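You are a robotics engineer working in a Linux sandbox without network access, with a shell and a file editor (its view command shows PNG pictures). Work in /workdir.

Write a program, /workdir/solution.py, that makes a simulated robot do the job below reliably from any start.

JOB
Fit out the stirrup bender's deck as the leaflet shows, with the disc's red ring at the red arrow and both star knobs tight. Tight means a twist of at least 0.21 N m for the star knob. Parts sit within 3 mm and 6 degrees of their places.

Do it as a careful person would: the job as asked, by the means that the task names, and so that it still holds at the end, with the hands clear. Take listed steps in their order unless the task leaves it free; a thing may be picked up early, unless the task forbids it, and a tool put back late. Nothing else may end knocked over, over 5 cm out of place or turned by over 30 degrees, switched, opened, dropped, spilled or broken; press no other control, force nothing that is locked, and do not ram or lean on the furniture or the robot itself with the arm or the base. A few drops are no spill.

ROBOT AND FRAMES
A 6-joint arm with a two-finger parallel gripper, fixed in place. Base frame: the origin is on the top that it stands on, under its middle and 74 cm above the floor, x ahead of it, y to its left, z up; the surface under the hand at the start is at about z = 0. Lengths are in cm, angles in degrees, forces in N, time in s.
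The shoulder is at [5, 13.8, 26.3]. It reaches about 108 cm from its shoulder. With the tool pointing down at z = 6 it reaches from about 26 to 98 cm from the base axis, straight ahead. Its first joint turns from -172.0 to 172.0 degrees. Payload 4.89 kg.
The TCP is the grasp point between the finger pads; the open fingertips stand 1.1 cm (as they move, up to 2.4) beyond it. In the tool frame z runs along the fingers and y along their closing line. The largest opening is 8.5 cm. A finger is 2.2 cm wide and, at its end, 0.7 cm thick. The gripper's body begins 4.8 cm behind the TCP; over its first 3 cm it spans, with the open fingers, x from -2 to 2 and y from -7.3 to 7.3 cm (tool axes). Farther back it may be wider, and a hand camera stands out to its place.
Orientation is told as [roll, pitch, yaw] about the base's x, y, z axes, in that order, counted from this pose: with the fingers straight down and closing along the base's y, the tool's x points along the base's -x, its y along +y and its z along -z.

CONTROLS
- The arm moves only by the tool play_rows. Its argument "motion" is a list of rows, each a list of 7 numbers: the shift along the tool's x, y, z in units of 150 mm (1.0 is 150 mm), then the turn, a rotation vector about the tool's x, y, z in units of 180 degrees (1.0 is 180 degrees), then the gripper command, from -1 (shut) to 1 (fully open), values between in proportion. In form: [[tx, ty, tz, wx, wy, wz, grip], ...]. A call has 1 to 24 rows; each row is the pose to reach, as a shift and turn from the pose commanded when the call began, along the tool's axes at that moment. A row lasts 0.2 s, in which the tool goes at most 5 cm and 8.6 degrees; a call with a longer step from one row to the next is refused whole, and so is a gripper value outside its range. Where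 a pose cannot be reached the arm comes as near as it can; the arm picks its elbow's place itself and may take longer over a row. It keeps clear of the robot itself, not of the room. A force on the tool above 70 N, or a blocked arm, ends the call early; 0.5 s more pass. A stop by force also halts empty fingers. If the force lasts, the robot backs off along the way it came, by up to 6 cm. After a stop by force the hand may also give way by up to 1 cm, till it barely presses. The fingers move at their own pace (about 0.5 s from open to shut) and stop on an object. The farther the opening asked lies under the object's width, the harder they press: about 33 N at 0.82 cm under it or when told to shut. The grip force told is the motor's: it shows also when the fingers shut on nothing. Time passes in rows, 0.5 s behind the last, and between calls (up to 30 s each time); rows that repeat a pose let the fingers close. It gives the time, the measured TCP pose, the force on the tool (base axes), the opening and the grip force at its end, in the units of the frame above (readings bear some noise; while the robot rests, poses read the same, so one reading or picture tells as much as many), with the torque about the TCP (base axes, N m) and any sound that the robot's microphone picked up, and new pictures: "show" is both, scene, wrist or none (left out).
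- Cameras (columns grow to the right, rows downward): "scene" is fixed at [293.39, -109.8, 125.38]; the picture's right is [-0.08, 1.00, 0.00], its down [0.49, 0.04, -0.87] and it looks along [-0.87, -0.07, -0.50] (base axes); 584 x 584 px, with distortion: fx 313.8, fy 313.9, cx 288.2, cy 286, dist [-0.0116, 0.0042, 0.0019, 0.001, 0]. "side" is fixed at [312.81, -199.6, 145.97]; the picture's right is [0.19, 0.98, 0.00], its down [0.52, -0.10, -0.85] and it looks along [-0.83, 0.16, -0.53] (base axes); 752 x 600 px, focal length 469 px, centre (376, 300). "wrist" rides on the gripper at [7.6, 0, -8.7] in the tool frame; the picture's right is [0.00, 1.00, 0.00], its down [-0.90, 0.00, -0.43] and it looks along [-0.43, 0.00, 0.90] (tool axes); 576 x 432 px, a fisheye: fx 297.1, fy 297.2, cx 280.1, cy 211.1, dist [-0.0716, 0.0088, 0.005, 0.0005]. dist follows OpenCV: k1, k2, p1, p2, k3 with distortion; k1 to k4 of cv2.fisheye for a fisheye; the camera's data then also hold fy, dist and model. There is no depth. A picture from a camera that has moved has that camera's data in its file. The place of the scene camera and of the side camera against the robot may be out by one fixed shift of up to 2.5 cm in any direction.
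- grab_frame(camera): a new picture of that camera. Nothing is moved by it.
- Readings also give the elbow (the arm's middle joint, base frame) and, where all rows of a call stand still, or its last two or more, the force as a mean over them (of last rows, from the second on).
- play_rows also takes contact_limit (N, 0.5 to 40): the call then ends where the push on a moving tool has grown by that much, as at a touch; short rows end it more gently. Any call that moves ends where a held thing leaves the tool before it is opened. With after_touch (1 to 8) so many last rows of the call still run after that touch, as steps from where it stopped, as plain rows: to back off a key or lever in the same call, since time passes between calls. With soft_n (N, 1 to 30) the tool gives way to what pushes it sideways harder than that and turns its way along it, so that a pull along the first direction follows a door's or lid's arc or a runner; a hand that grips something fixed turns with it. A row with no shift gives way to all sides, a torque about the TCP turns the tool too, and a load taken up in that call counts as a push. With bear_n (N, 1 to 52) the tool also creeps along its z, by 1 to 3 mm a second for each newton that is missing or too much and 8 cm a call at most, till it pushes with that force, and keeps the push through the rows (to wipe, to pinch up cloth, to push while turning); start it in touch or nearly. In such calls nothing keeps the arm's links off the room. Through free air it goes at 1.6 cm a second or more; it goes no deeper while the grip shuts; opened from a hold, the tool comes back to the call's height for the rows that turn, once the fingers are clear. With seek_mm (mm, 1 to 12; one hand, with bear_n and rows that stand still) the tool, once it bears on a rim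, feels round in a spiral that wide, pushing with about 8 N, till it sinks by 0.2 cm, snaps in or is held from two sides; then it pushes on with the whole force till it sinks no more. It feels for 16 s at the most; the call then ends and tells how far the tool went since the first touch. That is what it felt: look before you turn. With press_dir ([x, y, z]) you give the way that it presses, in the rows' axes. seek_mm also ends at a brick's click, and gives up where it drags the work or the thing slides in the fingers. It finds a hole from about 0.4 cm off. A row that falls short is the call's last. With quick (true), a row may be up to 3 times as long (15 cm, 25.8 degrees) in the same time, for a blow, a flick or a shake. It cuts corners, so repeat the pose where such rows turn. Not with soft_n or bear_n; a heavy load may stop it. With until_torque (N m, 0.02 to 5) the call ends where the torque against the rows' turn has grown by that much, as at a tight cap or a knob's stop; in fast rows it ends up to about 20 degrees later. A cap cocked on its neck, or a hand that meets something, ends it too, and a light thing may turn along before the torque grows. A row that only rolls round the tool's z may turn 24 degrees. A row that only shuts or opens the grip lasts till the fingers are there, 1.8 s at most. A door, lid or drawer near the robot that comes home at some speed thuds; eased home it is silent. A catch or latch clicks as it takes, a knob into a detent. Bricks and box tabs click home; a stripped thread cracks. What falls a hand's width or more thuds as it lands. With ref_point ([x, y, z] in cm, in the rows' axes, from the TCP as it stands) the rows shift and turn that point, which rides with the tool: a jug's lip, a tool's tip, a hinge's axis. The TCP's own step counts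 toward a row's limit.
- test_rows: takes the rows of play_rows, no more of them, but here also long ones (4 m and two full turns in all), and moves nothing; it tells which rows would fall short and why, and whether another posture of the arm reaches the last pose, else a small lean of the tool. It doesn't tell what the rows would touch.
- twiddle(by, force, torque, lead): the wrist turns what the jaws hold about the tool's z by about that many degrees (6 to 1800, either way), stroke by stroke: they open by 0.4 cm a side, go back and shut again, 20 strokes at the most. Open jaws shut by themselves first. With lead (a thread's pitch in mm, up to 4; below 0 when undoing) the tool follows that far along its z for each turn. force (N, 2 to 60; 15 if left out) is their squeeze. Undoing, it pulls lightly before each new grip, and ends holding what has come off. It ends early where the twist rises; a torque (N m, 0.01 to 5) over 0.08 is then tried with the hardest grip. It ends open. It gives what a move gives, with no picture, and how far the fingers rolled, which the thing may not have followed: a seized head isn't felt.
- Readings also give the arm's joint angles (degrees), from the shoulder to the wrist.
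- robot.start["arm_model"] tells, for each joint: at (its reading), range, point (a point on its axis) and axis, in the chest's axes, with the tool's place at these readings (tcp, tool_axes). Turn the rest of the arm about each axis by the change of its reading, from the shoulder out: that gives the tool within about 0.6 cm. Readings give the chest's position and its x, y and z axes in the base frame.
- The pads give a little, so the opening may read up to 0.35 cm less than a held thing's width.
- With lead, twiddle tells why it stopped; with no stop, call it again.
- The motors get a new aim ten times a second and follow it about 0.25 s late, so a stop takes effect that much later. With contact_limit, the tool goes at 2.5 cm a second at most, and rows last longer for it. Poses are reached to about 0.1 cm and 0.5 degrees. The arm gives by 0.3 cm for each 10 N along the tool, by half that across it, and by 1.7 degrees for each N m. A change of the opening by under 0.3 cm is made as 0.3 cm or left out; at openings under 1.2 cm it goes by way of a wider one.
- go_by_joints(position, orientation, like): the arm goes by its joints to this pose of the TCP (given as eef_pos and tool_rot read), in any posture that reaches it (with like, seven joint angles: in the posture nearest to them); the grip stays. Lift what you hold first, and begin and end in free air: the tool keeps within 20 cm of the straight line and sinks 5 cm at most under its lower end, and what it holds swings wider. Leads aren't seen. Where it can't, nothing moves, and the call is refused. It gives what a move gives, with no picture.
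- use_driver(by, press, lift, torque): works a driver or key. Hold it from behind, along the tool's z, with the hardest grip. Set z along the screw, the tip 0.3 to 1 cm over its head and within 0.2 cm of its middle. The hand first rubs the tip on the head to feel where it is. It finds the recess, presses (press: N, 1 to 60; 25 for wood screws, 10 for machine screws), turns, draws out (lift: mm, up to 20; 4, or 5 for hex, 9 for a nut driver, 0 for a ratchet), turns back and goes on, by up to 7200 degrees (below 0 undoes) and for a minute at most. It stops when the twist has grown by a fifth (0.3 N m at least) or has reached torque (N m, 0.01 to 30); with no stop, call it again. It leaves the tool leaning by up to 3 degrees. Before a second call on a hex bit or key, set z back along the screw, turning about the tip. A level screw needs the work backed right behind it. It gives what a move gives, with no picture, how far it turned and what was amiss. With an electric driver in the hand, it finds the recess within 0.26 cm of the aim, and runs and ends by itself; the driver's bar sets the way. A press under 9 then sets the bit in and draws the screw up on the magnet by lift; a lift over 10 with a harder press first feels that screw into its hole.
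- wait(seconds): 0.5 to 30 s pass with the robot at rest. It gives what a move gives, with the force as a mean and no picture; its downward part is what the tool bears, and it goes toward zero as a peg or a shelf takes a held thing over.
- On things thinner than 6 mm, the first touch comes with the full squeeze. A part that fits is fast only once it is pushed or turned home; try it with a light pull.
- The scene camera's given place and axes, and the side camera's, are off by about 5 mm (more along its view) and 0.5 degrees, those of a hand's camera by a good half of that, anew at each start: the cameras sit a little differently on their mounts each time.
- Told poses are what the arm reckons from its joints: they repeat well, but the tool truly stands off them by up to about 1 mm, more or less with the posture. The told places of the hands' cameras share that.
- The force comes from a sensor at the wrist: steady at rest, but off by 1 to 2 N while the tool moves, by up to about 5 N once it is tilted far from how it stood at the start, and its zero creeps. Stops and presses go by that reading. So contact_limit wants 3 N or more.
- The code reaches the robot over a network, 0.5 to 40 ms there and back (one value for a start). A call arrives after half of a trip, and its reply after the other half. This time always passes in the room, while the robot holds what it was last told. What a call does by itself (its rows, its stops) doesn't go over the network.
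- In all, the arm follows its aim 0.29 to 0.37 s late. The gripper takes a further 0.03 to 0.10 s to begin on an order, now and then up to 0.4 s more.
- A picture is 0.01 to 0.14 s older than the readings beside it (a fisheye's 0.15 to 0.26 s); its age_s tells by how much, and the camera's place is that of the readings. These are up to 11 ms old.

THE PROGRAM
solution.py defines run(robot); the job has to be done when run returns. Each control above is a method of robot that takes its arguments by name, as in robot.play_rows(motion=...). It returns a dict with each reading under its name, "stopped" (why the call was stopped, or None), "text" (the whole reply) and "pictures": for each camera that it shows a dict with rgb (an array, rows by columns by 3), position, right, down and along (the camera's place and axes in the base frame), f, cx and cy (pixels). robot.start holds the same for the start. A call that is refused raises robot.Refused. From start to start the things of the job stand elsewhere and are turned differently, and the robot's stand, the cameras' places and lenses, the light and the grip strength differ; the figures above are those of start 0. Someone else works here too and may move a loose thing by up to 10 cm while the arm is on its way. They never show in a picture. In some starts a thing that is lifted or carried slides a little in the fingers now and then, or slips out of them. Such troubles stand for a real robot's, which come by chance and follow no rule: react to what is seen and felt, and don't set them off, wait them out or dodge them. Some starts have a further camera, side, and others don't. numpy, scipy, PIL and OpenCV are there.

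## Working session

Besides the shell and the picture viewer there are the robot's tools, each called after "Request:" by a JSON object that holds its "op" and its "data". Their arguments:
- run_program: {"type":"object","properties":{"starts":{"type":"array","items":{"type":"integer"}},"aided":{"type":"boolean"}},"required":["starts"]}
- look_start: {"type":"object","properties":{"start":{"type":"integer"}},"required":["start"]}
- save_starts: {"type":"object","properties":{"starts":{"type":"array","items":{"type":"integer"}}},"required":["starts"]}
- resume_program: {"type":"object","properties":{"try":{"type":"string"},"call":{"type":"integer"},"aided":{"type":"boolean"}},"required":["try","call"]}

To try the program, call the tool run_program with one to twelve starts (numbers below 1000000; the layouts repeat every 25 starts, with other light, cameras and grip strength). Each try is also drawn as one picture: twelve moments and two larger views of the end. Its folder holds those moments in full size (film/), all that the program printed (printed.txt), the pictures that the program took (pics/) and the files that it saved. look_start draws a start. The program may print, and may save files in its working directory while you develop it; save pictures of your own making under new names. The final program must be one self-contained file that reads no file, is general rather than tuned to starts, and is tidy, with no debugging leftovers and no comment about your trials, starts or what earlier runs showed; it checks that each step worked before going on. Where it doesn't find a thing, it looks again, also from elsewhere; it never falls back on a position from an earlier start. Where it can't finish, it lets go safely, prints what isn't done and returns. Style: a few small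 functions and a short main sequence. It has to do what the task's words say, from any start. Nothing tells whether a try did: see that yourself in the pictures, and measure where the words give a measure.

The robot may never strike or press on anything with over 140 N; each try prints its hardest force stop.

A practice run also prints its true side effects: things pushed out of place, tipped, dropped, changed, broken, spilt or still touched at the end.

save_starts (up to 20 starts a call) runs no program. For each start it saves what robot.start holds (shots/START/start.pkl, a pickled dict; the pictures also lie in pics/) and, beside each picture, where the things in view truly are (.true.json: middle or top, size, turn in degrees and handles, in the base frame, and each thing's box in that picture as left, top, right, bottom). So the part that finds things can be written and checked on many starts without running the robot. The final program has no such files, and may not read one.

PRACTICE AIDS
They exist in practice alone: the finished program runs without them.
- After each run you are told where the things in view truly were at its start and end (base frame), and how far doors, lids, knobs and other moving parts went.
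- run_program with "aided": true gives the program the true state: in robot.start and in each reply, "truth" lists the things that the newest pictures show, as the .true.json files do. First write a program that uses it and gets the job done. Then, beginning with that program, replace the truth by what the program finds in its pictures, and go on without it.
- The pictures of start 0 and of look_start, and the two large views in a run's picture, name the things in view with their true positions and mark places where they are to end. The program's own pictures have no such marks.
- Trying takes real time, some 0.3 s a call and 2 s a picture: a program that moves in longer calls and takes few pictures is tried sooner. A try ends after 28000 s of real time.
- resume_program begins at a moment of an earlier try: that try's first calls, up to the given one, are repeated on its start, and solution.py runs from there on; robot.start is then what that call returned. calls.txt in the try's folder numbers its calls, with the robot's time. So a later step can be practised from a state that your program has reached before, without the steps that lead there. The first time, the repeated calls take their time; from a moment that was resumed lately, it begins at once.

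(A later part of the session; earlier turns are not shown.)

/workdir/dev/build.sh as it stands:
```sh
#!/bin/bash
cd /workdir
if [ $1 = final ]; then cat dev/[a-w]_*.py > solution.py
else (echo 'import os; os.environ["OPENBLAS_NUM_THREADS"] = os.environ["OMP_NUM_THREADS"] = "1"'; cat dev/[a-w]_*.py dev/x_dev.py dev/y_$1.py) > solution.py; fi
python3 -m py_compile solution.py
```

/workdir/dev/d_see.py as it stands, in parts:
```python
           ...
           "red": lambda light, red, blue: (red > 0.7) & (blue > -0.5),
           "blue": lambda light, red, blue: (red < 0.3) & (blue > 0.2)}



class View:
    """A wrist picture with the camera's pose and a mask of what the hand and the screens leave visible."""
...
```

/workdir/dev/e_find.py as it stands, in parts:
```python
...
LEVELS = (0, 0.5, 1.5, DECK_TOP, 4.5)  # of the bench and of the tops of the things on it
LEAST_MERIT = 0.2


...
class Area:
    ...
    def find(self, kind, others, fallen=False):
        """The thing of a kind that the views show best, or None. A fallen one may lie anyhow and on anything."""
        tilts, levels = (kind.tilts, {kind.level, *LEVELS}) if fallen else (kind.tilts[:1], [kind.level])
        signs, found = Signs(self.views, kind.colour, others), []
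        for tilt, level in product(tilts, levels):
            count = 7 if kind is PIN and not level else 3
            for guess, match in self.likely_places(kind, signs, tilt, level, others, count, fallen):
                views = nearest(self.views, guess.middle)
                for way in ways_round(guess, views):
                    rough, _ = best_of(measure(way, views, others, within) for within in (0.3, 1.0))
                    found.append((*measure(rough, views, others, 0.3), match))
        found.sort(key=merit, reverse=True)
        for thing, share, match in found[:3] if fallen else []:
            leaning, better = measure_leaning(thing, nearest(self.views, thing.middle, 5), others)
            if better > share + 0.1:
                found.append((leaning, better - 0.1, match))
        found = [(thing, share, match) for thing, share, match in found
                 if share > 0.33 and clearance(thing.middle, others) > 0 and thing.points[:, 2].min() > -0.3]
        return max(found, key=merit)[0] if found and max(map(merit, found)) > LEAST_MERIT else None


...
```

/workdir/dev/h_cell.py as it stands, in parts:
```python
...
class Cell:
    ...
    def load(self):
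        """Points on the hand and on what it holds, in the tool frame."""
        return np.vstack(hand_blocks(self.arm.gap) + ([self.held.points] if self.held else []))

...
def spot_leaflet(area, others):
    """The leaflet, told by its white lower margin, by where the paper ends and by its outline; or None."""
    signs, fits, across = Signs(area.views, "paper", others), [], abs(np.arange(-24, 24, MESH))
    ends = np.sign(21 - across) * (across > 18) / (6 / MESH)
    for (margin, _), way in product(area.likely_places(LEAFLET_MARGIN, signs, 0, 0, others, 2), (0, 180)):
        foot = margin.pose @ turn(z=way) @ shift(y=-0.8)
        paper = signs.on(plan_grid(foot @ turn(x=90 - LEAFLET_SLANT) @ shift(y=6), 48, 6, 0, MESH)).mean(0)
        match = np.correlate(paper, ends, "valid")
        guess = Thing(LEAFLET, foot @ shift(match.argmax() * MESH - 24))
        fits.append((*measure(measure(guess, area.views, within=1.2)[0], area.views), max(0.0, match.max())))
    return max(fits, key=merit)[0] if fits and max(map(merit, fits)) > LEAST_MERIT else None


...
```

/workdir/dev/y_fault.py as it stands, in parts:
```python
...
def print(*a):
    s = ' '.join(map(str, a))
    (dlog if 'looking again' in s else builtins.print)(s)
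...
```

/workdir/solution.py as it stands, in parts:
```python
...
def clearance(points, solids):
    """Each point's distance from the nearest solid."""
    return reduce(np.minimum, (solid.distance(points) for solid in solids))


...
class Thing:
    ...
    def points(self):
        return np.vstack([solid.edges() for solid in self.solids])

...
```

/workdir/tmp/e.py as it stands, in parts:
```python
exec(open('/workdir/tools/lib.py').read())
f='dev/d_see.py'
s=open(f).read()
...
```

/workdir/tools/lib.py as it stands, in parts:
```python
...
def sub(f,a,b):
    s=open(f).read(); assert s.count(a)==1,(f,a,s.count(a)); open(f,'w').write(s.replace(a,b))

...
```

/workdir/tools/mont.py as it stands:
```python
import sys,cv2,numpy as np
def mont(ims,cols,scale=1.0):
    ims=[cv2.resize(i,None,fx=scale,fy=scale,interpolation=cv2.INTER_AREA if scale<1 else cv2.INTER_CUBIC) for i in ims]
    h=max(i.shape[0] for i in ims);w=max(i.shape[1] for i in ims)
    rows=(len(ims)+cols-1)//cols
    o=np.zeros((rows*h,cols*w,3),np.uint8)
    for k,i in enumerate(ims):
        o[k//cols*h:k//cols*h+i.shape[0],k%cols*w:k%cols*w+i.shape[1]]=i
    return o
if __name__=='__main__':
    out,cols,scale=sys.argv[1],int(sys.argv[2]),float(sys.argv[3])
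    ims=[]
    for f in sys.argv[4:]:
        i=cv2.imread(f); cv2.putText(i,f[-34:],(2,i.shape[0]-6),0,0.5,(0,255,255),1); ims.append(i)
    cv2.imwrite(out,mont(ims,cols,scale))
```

```bash
cd /workdir; cat dev/m_job.py dev/x_dev.py dev/y_main.py
```

```text
# ---------------------------------------------------------------- handling a part

def locate(cell, thing):
    """Takes a loose part off the list and measures it from above. Returns it with that view."""
    cell.loose.remove(thing)
    cell.last_known = thing
    views = cell.look_over([thing.middle], 19)
    seen, share = measure(thing, views, cell.solids(), 0.4)
    if share < 0.28 and traces_of(thing, views):
        raise Trouble(f"the {thing.kind.name} is no longer where it was")
    return seen, views


def last_look(cell, thing, views):
    """A part as it is seen from just over it."""
    late, others = cell.look(), cell.solids()
    seen, share = measure(thing, [late], others)
    if share < 0.25:
        raise Trouble(f"the {thing.kind.name} is no longer where it was")
    views = [*views, late] if norm(seen.middle - thing.middle) < 0.4 else [late]
    likelier, _ = best_of(measure(way, views, others) for way in ways_round(seen, views))
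    if norm((likelier.pose - seen.pose)[:3, 3]) > 1.5:
        cell.loose.append(likelier)
        raise Trouble(f"the {thing.kind.name} lies otherwise than it seemed")
    return measure(seen, views, others, 0)[0]


def pick_up(cell, thing, views, grasp):
    """Takes a part and lifts it clear."""
    arm = cell.arm
    cell.travel(way_out(grasp.pick)[1])
    arm.open_to(grasp.width + SLACK)
    arm.go(way_out(grasp.pick, 4)[1], 0.5, contact_limit=8)
    pick = last_look(cell, thing, views).pose @ inv(thing.pose) @ grasp.pick
    lifted, out = way_out(pick)
    if not arm.play(line(arm.aim, lifted, 0.5) + line(lifted, pick, 0.3), contact_limit=6):
        arm.play([shift(z=0.15) @ arm.aim])  # the fingertips come forward as they shut
    aside, _, short = (inv(arm.pose) @ pick)[:3, 3]
    if (arm.pose - pick)[2, 3] > 0.45:
        raise Trouble(f"the fingers met something on the way to the {thing.kind.name}")
    for opening in (grasp.width + 0.25, grasp.width - 0.1, 0):
        arm.open_to(opening)
    if abs(arm.gap - grasp.width) > 0.4:
        raise Trouble(f"the fingers missed the {thing.kind.name}")
    cell.held, cell.width = Thing(thing.kind, shift(aside, 0, short) @ grasp.held.pose), grasp.width
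    arm.go(lifted, 0.5, contact_limit=25)
    arm.go(out, 1)
    check_hold(cell)


def measure_held(thing, view, frame, swings):
    """The best fit of a part that has slid down between the fingers and swung about the frame's y axis."""
    starts = [frame @ turn(y=swing) @ shift(z=-drop) @ inv(frame) @ thing.pose
              for swing, drop in product(swings, np.arange(0, thing.kind.depth + 1.1, 0.25))]
    return best_of(measure(Thing(thing.kind, start), [view], within=0, spread=IN_HAND, frame=frame) for start in starts)


def check_hold(cell):
    """Looks at the part in the fingers and notes how it has slid or swung there."""
    arm, kind = cell.arm, cell.held.kind
    view = View(arm.snapshot(), cell.mount)
    if not cell.holding():
        raise Trouble(f"the {kind.name} slipped out")
    thing = Thing(kind, arm.pose @ cell.held.pose)
    frame = shift(*apply(thing.pose, (0, 0, kind.grip))) @ turn(z=heading(arm.pose @ turn(z=90)) - 90)
    seen, share = measure_held(thing, view, frame, [0])
    if share < 0.4:
        swung, better = measure_held(thing, view, frame, (-21, -14, -7, 7, 14, 21))
        if better > 1.7 * share:
            seen, share = swung, better
    slid = norm(seen.middle - thing.middle) > 0.25 or norm(rotvec(inv(thing.pose) @ seen.pose)) > 3
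    if slid and share > max(0.33, 0.08 + measure(thing, [view], within=0, spread=UNMOVED)[1]):
        cell.held = Thing(kind, inv(arm.pose) @ seen.pose)


def lower(cell, goal, entry):
    """Brings the held part over a goal pose and down until it bears."""
    arm = cell.arm
    height = max(entry + 3, LIFT - 1 - Thing(cell.held.kind, goal).points[:, 2].min())
    cell.travel(shift(z=height) @ goal @ inv(cell.held.pose))
    check_hold(cell)
    place = goal @ inv(cell.held.pose)
    arm.go(shift(z=entry + 2) @ place, 0.5, contact_limit=8)
    if arm.play(line(arm.aim, shift(z=entry + 0.5) @ place, 0.4), contact_limit=5):
        arm.play(line(arm.aim, shift(z=-1) @ place, 0.12), contact_limit=5)


def height_over(cell, goal):
    return (cell.arm.pose @ cell.held.pose - goal)[2, 3]


def insert(cell, goal, entry):
    """Lowers the held part into its seat, feeling for the way in if it lands on the rim."""
    arm = cell.arm
    for seek in (2, 4):
        lower(cell, goal, entry)
        if height_over(cell, goal) > 0.3:
            arm.play([arm.aim] * 6, bear_n=10, seek_mm=seek, press_dir=(-arm.aim[2, :3]).tolist())
        if height_over(cell, goal) <= 0.3:
            return
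        check_hold(cell)
        if abs(height_over(cell, goal)) <= 0.3:
            return
        arm.go(shift(z=3) @ arm.aim, 0.5, contact_limit=25)
    raise Trouble(f"the {cell.held.kind.name} does not go in")


def let_go(cell):
    """Opens the fingers a little and draws them up out of everything."""
    arm = cell.arm
    if cell.held:
        cell.last_known, cell.held = Thing(cell.held.kind, arm.pose @ cell.held.pose), None
    if arm.opening == 0:
        arm.open_to(min(WIDE, arm.gap + SLACK))
    rise = LIFT + 4 - arm.pose[2, 3]
    for tool in way_out(arm.aim, max(5.5, rise)) if rise > 0 else []:
        arm.play(line(arm.aim, tool, 1))


def rake_out(cell, thing):
    """Draws a part that the fingers cannot get round out into the open."""
    arm, gap = cell.arm, 1.5 if thing.kind.width > 1.5 else 0.3
    stroke = plan_rake(thing, gap, cell.solids())
    if not stroke:
        raise Trouble(f"the fingers cannot get at the {thing.kind.name}")
    start, pull = stroke
    lifted, out = way_out(start)
    cell.travel(out)
    arm.open_to(gap)
    arm.go(lifted, 0.5, contact_limit=8)
    arm.play(line(lifted, start, 0.15), contact_limit=10)
    arm.go(pull @ arm.aim, 0.5, contact_limit=25)
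    let_go(cell)
    search_near(cell, Thing(thing.kind, pull @ thing.pose))


def set_aside(cell, thing, views):
    """Puts a part down at a handier spot, or in a handier way."""
    move = plan_aside(thing, cell.spots, cell.solids())
    if not move:
        return rake_out(cell, thing)
    grasp, goal = move
    pick_up(cell, thing, views, grasp)
    lower(cell, goal, 0)
    let_go(cell)
    cell.loose.append(Thing(thing.kind, goal))


def free_hand(cell):
    """Puts down what the fingers still hold, on bare bench if there is a way, and draws back."""
    arm = cell.arm
    if cell.holding():
        arm.play(line(arm.aim, shift(z=max(0.0, 14 - arm.pose[2, 3])) @ arm.aim, 0.5), contact_limit=25)
        here = arm.aim @ cell.held.pose
        roomy = [spot for spot in cell.spots if clearance(spot, cell.solids()) > 9]
        for spot in sorted(roomy, key=lambda spot: norm(spot - here[:3, 3]))[:40:4]:
            path = cell.route(shift(*(spot - here[:3, 3])[:2]) @ arm.aim, 10)
            if path:
                arm.play(path)
                break
    if cell.holding():
        drop = apply(arm.aim, cell.load())[:, 2].min() + 0.5
        arm.play(line(arm.aim, shift(z=-drop) @ arm.aim, 0.3), contact_limit=5)
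    let_go(cell)


# ---------------------------------------------------------------- the job

@dataclass
class Seat:
    kind: Kind
    pose: np.ndarray  # in the deck's frame
    entry: float  # how far above that the part first meets its counterpart


SEATS = [Seat(WASHER, shift(0, 0, 3), 1.3),
         Seat(DISC, shift(0, 0, 3.4), 0.9),
         *(Seat(BAR, shift(7.6 * side, 0, 3), 2.4) for side in SIDES),
         *(Seat(KNOB, shift(7.6 * side, 6.2, 4.6), 0.8) for side in SIDES),
         *(Seat(FEED_ROLLER, shift(13.7 * side, 0, 3.58) @ turn(x=90), 1.4) for side in SIDES),
         Seat(PEG, shift(0, 6.4, 1.5), 1.5),
         Seat(SLEEVE, shift(0, 0, 4.8), 3.6),
         *(Seat(PIN, shift(x, -3.3, 3.5), 1.2) for x in (0, -7.6)),
         *(Seat(PIN_ROLLER, shift(x, -3.3, 4.8), 3.35) for x in (0, -7.6))]
KNOB_TORQUE, KNOB_PITCH = 0.33, 1.25  # N m, mm


def screw_on(cell, goal, entry):
    """Stands the held knob on its stud and turns it until it is tight."""
    arm = cell.arm
    lower(cell, shift(z=entry) @ goal, 0)
    if not cell.holding() or abs(height_over(cell, goal) - entry) > 0.35 or lean(arm.pose) > 4:
        raise Trouble("the star knob does not stand square on its stud")
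    for _ in range(6):
        arm.twiddle(by=1800, force=15, torque=KNOB_TORQUE, lead=KNOB_PITCH)
        if "torque asked" in (arm.reply["stopped"] or ""):
            return
    let_go(cell)
    raise Trouble("the star knob does not tighten")


def is_seated(cell, part, views):
    """Whether the views show a part in its seat."""
    seen, share = measure(part, views, cell.solids(but=part), 0.65)
    return share > 0.3 and norm(seen.middle - part.middle) < 0.4


def next_part(cell, seated):
    """A loose part that the seated one would pen in, or else one that suits the seat; None if there is none."""
    in_the_way = [thing for thing in cell.loose if thing.kind.width and clearance(thing.points, seated.solids).min() < 2]
    return next(iter(in_the_way + [thing for thing in cell.loose[::-1] if thing.kind is seated.kind]), None)


def move_part(cell, thing, seated, entry):
    """Takes a part to the seat or, if it cannot go there in one move, aside. Tells whether the seat is filled."""
    thing, views = locate(cell, thing)
    move = thing.kind is seated.kind and plan_move(thing, alike(seated), cell.solids(), 2 if thing.kind is KNOB else 25)
    if not move:
        set_aside(cell, thing, views)
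        return False
    grasp, goal = move
    pick_up(cell, thing, views, grasp)
    (screw_on if thing.kind is KNOB else insert)(cell, goal, entry)
    let_go(cell)
    if not (is_seated(cell, seated, [cell.look()]) or is_seated(cell, seated, cell.look_round(seated.middle))):
        raise Trouble(f"the {thing.kind.name} is not in its seat")
    cell.fixed.append(seated)
    return True


def fill(cell, seat):
    """Fills a seat. After any trouble it frees the hand, finds the part anew and starts over."""
    seated, astray = Thing(seat.kind, cell.deck.pose @ seat.pose), False
    for _ in range(12):
        try:
            if astray:
                astray = False
                search_near(cell, cell.last_known)
            for _ in range(2):
                if not next_part(cell, seated):
                    survey(cell, fallen=True)
            thing = next_part(cell, seated)
            if not thing:
                break
            if move_part(cell, thing, seated, seat.entry):
                return
        except (Trouble, cell.arm.robot.Refused) as trouble:
            print(f"{seat.kind.name}: {trouble}; looking again")
            free_hand(cell)
            astray = True
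    raise Trouble(f"the {seat.kind.name} could not be {'fitted' if astray or next_part(cell, seated) else 'found'}")


def unseated(cell):
    """The names of the fitted parts that a last look from above does not show in their seats."""
    views = cell.look_over(cell.round_deck([(-9, 0), (9, 0), (0, -10)]), 27)
    return [part.kind.name for part in cell.fixed
            if part.kind.width and part.kind is not WASHER and not is_seated(cell, part, views)]


def run(robot):
    cell, to_do = Cell(robot), list(SEATS)
    try:
        views = measure_deck(cell, find_deck(cell))
        survey(cell, find_leaflet(cell, views))
        while to_do:
            fill(cell, to_do[0])
            to_do.pop(0)
        doubtful = unseated(cell)
        print(f"Not seen in place: {', '.join(doubtful)}" if doubtful else "The deck is fitted out and both knobs are tight.")
    except (Trouble, robot.Refused) as trouble:
        free_hand(cell)
        print(f"Stopped: {trouble}. Not fitted: {', '.join(seat.kind.name for seat in to_do) or 'nothing'}")
import pickle, time
np.set_printoptions(suppress=True, precision=2, linewidth=170)
class Recorder:
    def __init__(s, robot):
        s._r = robot; s.start = robot.start; s.Refused = robot.Refused; s.log = []; s.n = 0; s.truth = robot.start.get('truth')
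    def __getattr__(s, name):
        def call(**k):
            r = getattr(s._r, name)(**k); s.n += 1
            e = {a: b for a, b in r.items() if a != 'pictures'}; e['name'] = name; e['args'] = k; e['n'] = s.n
            if r.get('pictures'):
                e['pic'] = {a: b for a, b in r['pictures']['wrist'].items() if a != 'rgb'}; s.truth = r.get('truth')
            s.log.append(e)
            return r
        return call
    def save(s, **k): pickle.dump(dict(log=s.log, **k), open('log.pkl', 'wb'))
KEYS = ('t', 'eef_pos', 'tool_rot', 'force', 'mean force', 'ft_torque', 'finger_gap', 'gripper_force', 'joint angles', 'elbow', 'chest position', 'chest axes', "joints allow a turn about the tool's z of")
KINDS = {'thrust washer': WASHER, 'bending disc': DISC, 'centre sleeve': SLEEVE, 'angle stop peg': PEG, 'small pin bar': BAR, 'collar pin': PIN,
         'pin roller': PIN_ROLLER, 'feed roller': FEED_ROLLER, 'star knob': KNOB, 'washer rest': WASHER_REST, 'pin holder': HOLDER, 'roller rest': ROLLER_REST,
         'bending deck leaflet': LEAFLET}
def true_thing(t):
    k = KINDS[t['name']]; P = shift(*t['centre'][:2], t['foot_top_z'][0]) @ turn(z=t['yaw'])
    if k is FEED_ROLLER: P = shift(*t['centre']) @ turn(z=t['yaw']) @ turn(x=90)
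    if k is LEAFLET: P = P @ shift(0, -9.65)
    return Thing(k, P)
def true_things(log):
    T = {(t['name'], tuple(t['centre'])): t for e in log for t in e.get('truth') or [] if t['name'] in KINDS}
    out = []
    for t in map(true_thing, T.values()):
        out = [o for o in out if o.kind is not t.kind or norm(o.middle - t.middle) > 1] + [t]
    return out

import traceback
DEV = dict(robot=None, cell=None, lines=[], events=[])
def dlog(*a): DEV['lines'].append(f"[{DEV['robot'].n}] " + ' '.join(str(x) for x in a))
def brief(x):
    c = DEV['cell']
    if isinstance(x, Thing): return f"{x.kind.name}@{apply(inv(c.deck.pose), x.middle).round(2)}t{np.degrees(np.arccos(x.pose[2, 2].clip(-1, 1))):.0f}" if c.deck else x.kind.name
    if isinstance(x, Grasp): return f"grasp(l{lean(x.pick):.0f} w{x.width:.1f} c{x.cost:.0f})"
    if isinstance(x, Kind): return x.name
    if isinstance(x, Seat): return x.kind.name
    if isinstance(x, tuple): return ' '.join(brief(y) for y in x)
    if isinstance(x, (bool, np.bool_, type(None))): return str(x)
    if isinstance(x, (float, np.floating)): return f'{x:.2f}'
    return ''
def truth_near(thing):
    T = sorted([t for t in DEV['robot'].truth or [] if KINDS.get(t['name']) is thing.kind], key=lambda t: norm(t['centre'] - thing.middle))
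    z = Thing(thing.kind, np.eye(4)).points[:, 2]
    return f"true-est {(T[0]['centre'] - apply(thing.pose, (0, 0, (z.min() + z.max()) / 2))).round(2)} tilt {T[0]['tilt']}" if T else ''
def traced(name, f):
    def g(*a, **k):
        t0 = time.time()
        try: r = f(*a, **k)
        except Trouble as e: dlog(name, brief(a), 'RAISED', e); raise
        c = DEV['cell']; extra = ''
        if name in ('check_hold', 'lower', 'insert') and c.held:
            t = Thing(c.held.kind, c.arm.pose @ c.held.pose); extra = brief(t) + ' ' + (truth_near(t) if name == 'check_hold' else '')
        if name == 'locate': extra = truth_near(r[0])
        if name == 'find' and r: extra = truth_near(r) if a[-1] is True else ''
        dlog(name, brief(a), '->', brief(r) if r is not None or 'plan' in name or name == 'find' else '', extra, f'{time.time() - t0:.0f}s')
        return r
    return g
for _n in 'locate plan_move plan_aside plan_rake pick_up check_hold lower insert screw_on is_seated free_hand search_near survey find_leaflet measure_deck fill rake_out'.split():
    globals()[_n] = traced(_n, globals()[_n])
Area.find = traced('find', Area.find)
_stock = take_stock
def take_stock(cell, area, fallen):
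    pack = lambda things: [(t.kind.name, t.pose) for t in things]
    ev = dict(n=DEV['robot'].n, t=[v.reply['t'] for v in area.views], frame=area.frame, shape=area.grid.shape, fixed=pack(cell.fixed), loose=pack(cell.loose), fallen=fallen)
    _stock(cell, area, fallen); ev['after'] = pack(cell.loose); DEV['events'].append(ev)
_init = Cell.__init__
def _cell_init(self, robot): _init(self, robot); DEV['cell'] = self
Cell.__init__ = _cell_init
_run = run
def verdict(robot, cell):
    T = {}
    for e in [e for e in robot.log if 'pic' in e][-3:]:
        for t in e.get('truth') or []: T[t['name'], tuple(t['centre'])] = t
    if not T: return
    bad = []; worst = 0
    for s in SEATS:
        th = Thing(s.kind, cell.deck.pose @ s.pose); z = Thing(s.kind, np.eye(4)).points[:, 2]; c = apply(th.pose, (0, 0, (z.min() + z.max()) / 2))
        e = min([norm(t['centre'] - c) for t in T.values() if KINDS.get(t['name']) is s.kind], default=0 if s.kind is WASHER else 99)
        if e > 0.3: bad.append((s.kind.name, round(float(e), 2)))
        else: worst = max(worst, e)
    print('VERDICT', bad or 'ok', round(worst, 2))
def run(robot):
    robot = DEV['robot'] = Recorder(robot); t0 = time.time()
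    try: _run(robot)
    except Exception: print(traceback.format_exc()[-600:]); dlog(traceback.format_exc())
    cell = DEV['cell']
    robot.save(deck=cell.deck.pose if cell.deck else None, mount=cell.mount, events=DEV['events'], survey=DEV['events'][0]['n'] if DEV['events'] else None)
    open('dev.txt', 'w').write('\n'.join(' '.join(l.split()) for l in DEV['lines']) + '\n')
    print(f'{time.time() - t0:.0f}s', robot.n, 'calls')
    if cell.deck: verdict(robot, cell)
```

```bash
cd /workdir; cat tools/r_cand.py; cat tools/t_cand.py; cat tools/par.sh; cat tools/lib.py; ls tmp | head -50
```

```text
import pickle,glob,numpy as np,cv2
O=[o for f in glob.glob('/workdir/tmp/cand_*') for o in pickle.load(open(f,'rb'))]
K=sorted({(o[2],o[2]=='collar pin' and o[6]>45) for o in O}); im=np.full((4*260,4*300,3),255,np.uint8)
for i,k in enumerate(K):
    x0,y0=i%4*300+20,i//4*260+240; P=lambda m,s:(int(x0+m*260),int(y0-s*220))
    cv2.rectangle(im,P(0,0),P(1,1),(0,0,0)); cv2.putText(im,k[0]+' lying'*int(k[1]),(x0+5,y0-5),0,.5,(0,0,0))
    cv2.polylines(im,[np.array([P(m,max(.33,.2/m**.5)) for m in np.linspace(.05,1,40)])],0,(150,150,150))
    for o in O:
        if (o[2],o[2]=='collar pin' and o[6]>45)==k: cv2.circle(im,P(o[5],o[4]),2,(0,160,0) if o[3] else (0,0,255),-1)
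cv2.imwrite('/workdir/tmp/a.png',im)
# share/match of true and false candidates in the logged searches
exec(open('/workdir/tools/lib.py').read())
_m=merit; S={}; OUT=[]
def merit(f): S[id(f[0])]=f; return _m(f)
for r in sys.argv[1:]:
    d=load(r); D=inv(d['deck']); seen=set()
    for k,ev in enumerate(d['events']):
        if k and (ev['shape'][1]>200 or abs(apply(D,ev['frame'][:3,3])[0])>55): continue
        cell,area,T=replay(d,ev)
        if r in ('014_start21','014_start14','014_start17','014_start23'): continue
        for kind in cell.missing():
            S.clear(); t=area.find(kind,cell.solids(),ev['fallen'] and bool(kind.width))
            X=[x['centre'] for x in T if KINDS[x['name']] is kind and not any(o.kind is kind and norm(centre_of(o)-x['centre'])<1.2 for o in cell.loose+cell.fixed)]
            err=lambda t:min([norm(c-centre_of(t)) for c in X],default=99)
            good=[f for f in S.values() if err(f[0])<.6]; bad=[f for f in S.values() if err(f[0])>4]
            for lab,F in ((1,good),(0,bad)):
                if F: f=max(F,key=_m); OUT.append((r,ev['n'],kind.name,lab,float(f[1]),float(f[2]),tilt_of(f[0]),apply(D,f[0].middle)))
            if t:
                cell.loose.append(t)
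                if err(t)>.4: print(r,ev['n'],kind.name,'err %.1f'%err(t),apply(D,t.middle).round(1),round(tilt_of(t)),flush=True)
pickle.dump(OUT,open(f'tmp/cand_{sys.argv[1]}.pkl','wb'))
#!/bin/bash
# run a test script on all logged runs, on both cores
cd /workdir; export OMP_NUM_THREADS=1 OPENBLAS_NUM_THREADS=1
S=$1; shift; R=(${@:-009_start0 010_start1 010_start2 010_start3 010_start4 010_start5 010_start6 010_start7 010_start8 010_start9 010_start10 010_start11 010_start12 008_start17})
H=$(( (${#R[@]}+1)/2 ))
python3 $S ${R[@]:0:$H} > tmp/o1.txt 2>&1 &
python3 $S ${R[@]:$H} > tmp/o2.txt 2>&1
wait; cat tmp/o1.txt tmp/o2.txt
import sys,glob,pickle,time
sys.path.insert(0,'/workdir/tools')
from mont import mont
for _f in sorted(glob.glob('/workdir/dev/[a-w]_*.py')): exec(compile(open(_f).read(),_f,'exec'))
np.set_printoptions(suppress=True,precision=3,linewidth=170)
def crop(view,thing,size=300,others=(),half=None,label=''):
    c=view.project(thing.middle[None])[0]; tr=Trace(view,thing,others); px=tr.pixels(inv(view.pose)@thing.pose)
    h=half or (max(20,abs(px-c).max()*1.3) if len(px) else 60); s=size/2/h
    M=np.array([[s,0,size/2-s*c[0]],[0,s,size/2-s*c[1]]])
    im=cv2.warpAffine(np.asarray(view.lens['rgb'])[...,::-1],M,(size,size),flags=cv2.INTER_CUBIC)
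    for p in (px-c)*s+size/2: cv2.circle(im,tuple(np.int32(p*16)),16,(255,0,255),-1,cv2.LINE_AA,4)
    cv2.putText(im,label,(2,14),0,.5,(0,0,0),3);cv2.putText(im,label,(2,14),0,.5,(255,255,255),1)
    return im
exec(open('/workdir/dev/x_dev.py').read())
import json,os
def load(run):
    run=glob.glob(f'/workdir/runs/{run}')[0]
    d=pickle.load(open(run+'/log.pkl','rb')); fs=sorted(glob.glob(run+'/pics/*_wrist.png'),key=lambda f:int(os.path.basename(f).split('_')[0]))[1:]
    pics=[e for e in d['log'] if 'pic' in e]
    if len(fs)!=len(pics): print('picture count',len(fs),len(pics))
    for e,f in zip(pics,fs): e['file']=f
    d['pics']=[e for e in pics if 'file' in e]; return d
def reply_of(e): return dict(e,pictures={'wrist':dict(e['pic'],rgb=cv2.imread(e['file'])[...,::-1])})
def view_of(d,e,screens=None):
    return View(reply_of(e),d['mount'],[] if screens is None else screens+STAND[:3]+arm_solids(np.delete(e['joint angles'],2)))
def show(run,a,b,cols=3,scale=1,out='tmp/a.png'):
    d=load(run); ims=[]
    for e in d['pics']:
        if a<=e['n']<=b: i=cv2.imread(e['file']); cv2.putText(i,str(e['n']),(4,420),0,.7,(0,255,255),2); ims.append(i)
    cv2.imwrite(out,mont(ims,cols,scale))
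def calls(run,a,b):
    for e in load(run)['log']:
        if a<=e['n']<=b and 'eef_pos' in e: print(e['n'],e['t'],e['name'][:4],len(e['args'].get('motion',[])),e['eef_pos'],e['tool_rot'],'F',e['force'],'M',e['ft_torque'],e['finger_gap'],e['gripper_force'],'PIC' if 'pic' in e else '',[l[:90] for l in e['text'].split('\n') if l.split(':')[0] not in KEYS] or '')
RUNS=['009_start0']+[f'010_start{s}' for s in range(1,13)]
def survey_of(run,sheet=True):
    d=load(run); n=d.get('survey') or 10**9
    ps=[e for e in d['pics'] if e['n']<=n]
    things=true_things([e for e in d['log'] if e['n']<=n])
    sheet=[t for t in things if t.kind is LEAFLET][0].solids[:1] if sheet else []
    return d,[view_of(d,e,sheet) for e in ps],things
BYNAME={k.name:k for k in list(globals().values()) if isinstance(k,Kind)}
def centre_of(th):
    z=Thing(th.kind,np.eye(4)).points[:,2]; return apply(th.pose,(0,0,(z.min()+z.max())/2))
def tilt_of(th): return np.degrees(np.arccos(th.pose[2,2].clip(-1,1)))
def replay(d,ev):
    """cell, area and truth of a logged take_stock event"""
    ps=[e for e in d['pics'] if e['t'] in ev['t']]
    class R: start=reply_of(ps[0])
    cell=Cell(R); cell.mount=d['mount']; cell.deck=Thing(DECK,d['deck'])
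    cell.fixed=[Thing(BYNAME[n],p) for n,p in ev['fixed']]; cell.loose=[Thing(BYNAME[n],p) for n,p in ev['loose']]
    if not any(t.kind is BOUNDS for t in cell.fixed): cell.fixed.append(Thing(BOUNDS,d['deck']))
    cell.screens=cell.screens+[t for t in cell.fixed if t.kind is LEAFLET][0].solids
    area=Area([cell.view_of(reply_of(e)) for e in ps],ev['frame'],ev['shape'][1]*MESH/2,ev['shape'][0]*MESH/2)
    T=[]
    for e in ps:
        for t in e.get('truth') or []:
            if t['name'] in KINDS: T=[o for o in T if o['name']!=t['name'] or norm(np.subtract(o['centre'],t['centre']))>.6]+[t]
    return cell,area,T
def sub(f,a,b):
    s=open(f).read(); assert s.count(a)==1,(f,a,s.count(a)); open(f,'w').write(s.replace(a,b))

def cell_at(d,n):
    """the cell as it was at call n (things as of the last search before it)"""
    evs=[e for e in d['events'] if e['n']<=n]; big=[e for e in evs if e['shape'][1]>400][-1]
    spots=replay(d,big)[1].bare_spots(); cell,area,T=replay(d,evs[-1]); cell.spots=spots
    cell.loose=[Thing(BYNAME[k],p) for k,p in evs[-1]['after']]
    cell.arm.reply=[e for e in d['log'] if e['n']<=n and 'eef_pos' in e][-1]; cell.arm.aim=cell.arm.pose; cell.arm.can_follow=lambda p:True
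    return cell
P0.pkl
a.png
b.png
c.png
cand_013_start13.pkl
cand_013_start22.pkl
e.py
hand2_010_start1.pkl
hand2_010_start9.pkl
hand_009_start0.pkl
hand_010_start7.pkl
look_009_start0.pkl
look_010_start7.pkl
m.png
o1.txt
o2.txt
o3.txt
p.prof
pins.pkl
prof.py
s.py
t.py
t1.py
t2.py
v.py
```

```bash
cd /workdir; python3 - <<'E'
import pickle,glob,numpy as np
O=[o for f in glob.glob('/workdir/tmp/cand_*') for o in pickle.load(open(f,'rb'))]
print(len(O))
for name,rule in [('old',lambda s,m:s>.33 and s*m**.5>.2)]+[(f'new{t} {g}',lambda s,m,t=t,g=g:s>g and s*m>t) for t in (.15,.17,.19,.21) for g in (.25,.3,.33)]:
    fn=[o for o in O if o[3] and not rule(o[4],o[5])]; fp=[o for o in O if not o[3] and rule(o[4],o[5])]
    print(name,len(fn),len(fp))
rule=lambda s,m:s>.28 and s*m>.19
for o in O:
    if bool(o[3])!=rule(o[4],o[5]): print(o[0],o[1],o[2],o[3],round(o[4],2),round(o[5],2),round(o[6]),np.round(o[7],1))
E
```

```text
677
old 0 30
new0.15 0.25 0 12
new0.15 0.3 0 12
new0.15 0.33 0 12
new0.17 0.25 0 11
new0.17 0.3 0 11
new0.17 0.33 0 11
new0.19 0.25 0 10
new0.19 0.3 0 10
new0.19 0.33 0 10
new0.21 0.25 0 8
new0.21 0.3 0 8
new0.21 0.33 0 8
013_start13 706 collar pin 0 0.82 0.25 94 [30.2 14.6  0.7]
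013_start18 298 star knob 0 0.79 0.4 180 [35.4 -9.8  0.6]
013_start18 794 stop peg 0 0.44 0.45 0 [-0.2 -5.2  5.8]
013_start24 507 star knob 0 0.78 0.33 180 [36.9 10.3  0.6]
013_start24 980 pin roller 0 0.94 0.78 0 [  7.4 -22.7   1.3]
014_start22 552 collar pin 0 0.59 0.44 94 [26.1  1.7  0.7]
013_start15 224 pin bar 0 0.7 0.66 0 [-37.5  22.1   0.8]
013_start15 916 centre sleeve 0 0.73 0.33 77 [-24.5   9.5   2.9]
013_start16 286 star knob 0 0.79 0.38 180 [ 23.7 -32.8   0.6]
014_start18 62 pin bar 0 0.58 0.47 0 [-38.5  -9.    0.8]
```

```bash
cd /workdir; python3 - <<'E'
exec(open('/workdir/tools/lib.py').read())
sub('dev/e_find.py',"""        found = [(thing, share, match) for thing, share, match in found
                 if share > 0.33 and clearance(thing.middle, others) > 0 and thing.points[:, 2].min() > -0.3]
        return max(found, key=merit)[0] if found and max(map(merit, found)) > LEAST_MERIT else None
""","""        found = [(thing, share, match) for thing, share, match in found if share > 0.28 and share * match > 0.19
                 and clearance(thing.middle, others) > 0 and thing.points[:, 2].min() > -0.3]
        return max(found, key=merit)[0] if found else None
""")
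sub('dev/e_find.py',"LEAST_MERIT = 0.2\n","")
sub('dev/h_cell.py',"max(map(merit, fits)) > LEAST_MERIT","max(map(merit, fits)) > 0.2")
sub('dev/d_see.py',"(blue > 0.2)}\n\n\n\n","(blue > 0.2)}\n\n\n")
for f in ('h_cell','k_grasp'):
    s=open(f'dev/{f}.py').read().rstrip('\n')+'\n\n\n'; open(f'dev/{f}.py','w').write(s)
E
for f in dev/[a-w]_*.py; do echo $f $(tail -c 3 $f | xxd -p); done; dev/build.sh main; awk 'length>120' solution.py | wc -l; grep -h "locate centre sleeve" runs/01[345]*/dev.txt | cut -c1-170 | grep -v "t0 ->" | head -30
```

```text
dev/a_geo.py
dev/b_parts.py
dev/c_body.py
dev/d_see.py
dev/e_find.py
dev/f_arm.py
dev/h_cell.py
dev/k_grasp.py
dev/m_job.py
25
[611] locate centre sleeve -> centre sleeve@[-2.64 18.38 1.27]t0 true-est [ 0.09 -0.07 0.02] tilt 0 4s
[648] locate centre sleeve -> centre sleeve@[-10.46 13.75 1.27]t0 true-est [ 0.09 -0.01 0.03] tilt 180 4s
[893] locate centre sleeve -> centre sleeve@[-10.06 13.55 1.27]t0 true-est [0.05 0.03 0.03] tilt 0 4s
[919] locate centre sleeve -> centre sleeve@[-19.61 16.32 1.27]t0 true-est [0.1 0.05 0.03] tilt 0 4s
[959] locate centre sleeve -> centre sleeve@[-48.1 11.53 1.28]t0 true-est [0.02 0.02 0.02] tilt 0 5s
[996] locate centre sleeve -> centre sleeve@[-49.72 5.44 1.48]t90 true-est [-0.06 0.02 0.02] tilt 90 4s
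[1021] locate centre sleeve -> centre sleeve@[-21.99 14.98 1.28]t0 true-est [0.01 0.06 0.03] tilt 180 4s
[900] locate centre sleeve -> centre sleeve@[-10.7 12.47 1.27]t0 true-est [ 0.06 -0.02 0.03] tilt 0 4s
[937] locate centre sleeve -> centre sleeve@[-11.72 15.17 1.44]t90 true-est [0.09 0.05 0.06] tilt 90 5s
[962] locate centre sleeve -> centre sleeve@[-31.94 29.06 1.27]t180 4s
[1046] locate centre sleeve -> centre sleeve@[-14.15 -9.43 1.27]t0 true-est [-0. 0.07 0.02] tilt 0 4s
[1083] locate centre sleeve -> centre sleeve@[ -8.23 -11.75 1.48]t90 true-est [-0.13 -0. 0.02] tilt 90 5s
[1114] locate centre sleeve -> centre sleeve@[ -9.51 -10.34 1.48]t90 true-est [ 0.05 -0.02 0.01] tilt 90 5s
[1142] locate centre sleeve -> centre sleeve@[ -9.42 -10.43 1.48]t90 true-est [-0.03 -0.03 0.01] tilt 90 5s
[1172] locate centre sleeve -> centre sleeve@[-12.01 -10.32 1.47]t90 true-est [0.05 0.06 0.02] tilt 90 4s
[1214] locate centre sleeve -> centre sleeve@[ 19.97 -28.1 1.26]t0 true-est [-0.02 0.05 0.03] tilt 0 25s
[691] locate centre sleeve -> centre sleeve@[-8.06 13.43 1.25]t0 true-est [-0.05 -0.01 0.05] tilt 0 4s
[837] locate centre sleeve -> centre sleeve@[-29.72 7.09 1.26]t0 true-est [-0.04 -0.01 0.05] tilt 0 4s
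[473] locate centre sleeve@[13.38 35.78 1.49]t90 RAISED the centre sleeve is no longer where it was
[580] locate centre sleeve@[12.54 36.8 3. ]t53 RAISED stopped in row 14: the force on the tool passed its limit at 106 N (the readings are from after the stop); the comma
[598] locate centre sleeve@[13.01 30.46 4.49]t90 -> centre sleeve@[12.98 30.48 4.49]t90 4s
[715] locate centre sleeve@[11.46 36.24 5.91]t51 -> centre sleeve@[11.46 36.24 5.91]t51 4s
[733] locate centre sleeve@[10.96 36.07 6.42]t74 -> centre sleeve@[10.96 36.07 6.42]t74 3s
[931] locate centre sleeve@[11.46 42.83 2.99]t90 RAISED the centre sleeve is no longer where it was
[1131] locate centre sleeve@[12.23 38.96 4.49]t90 RAISED the centre sleeve is no longer where it was
[1149] locate centre sleeve@[ 9.83 30.42 3.04]t34 -> centre sleeve@[ 9.83 30.42 3.04]t34 3s
[1167] locate centre sleeve@[12.52 34.28 5.85]t99 -> centre sleeve@[12.52 34.28 5.85]t99 3s
[1365] locate centre sleeve@[11.89 40.85 4.49]t90 RAISED the centre sleeve is no longer where it wasbash: xxd: command not found
bash: xxd: command not found
bash: xxd: command not found
bash: xxd: command not found
bash: xxd: command not found
bash: xxd: command not found
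bash: xxd: command not found
bash: xxd: command not found
bash: xxd: command not found
```

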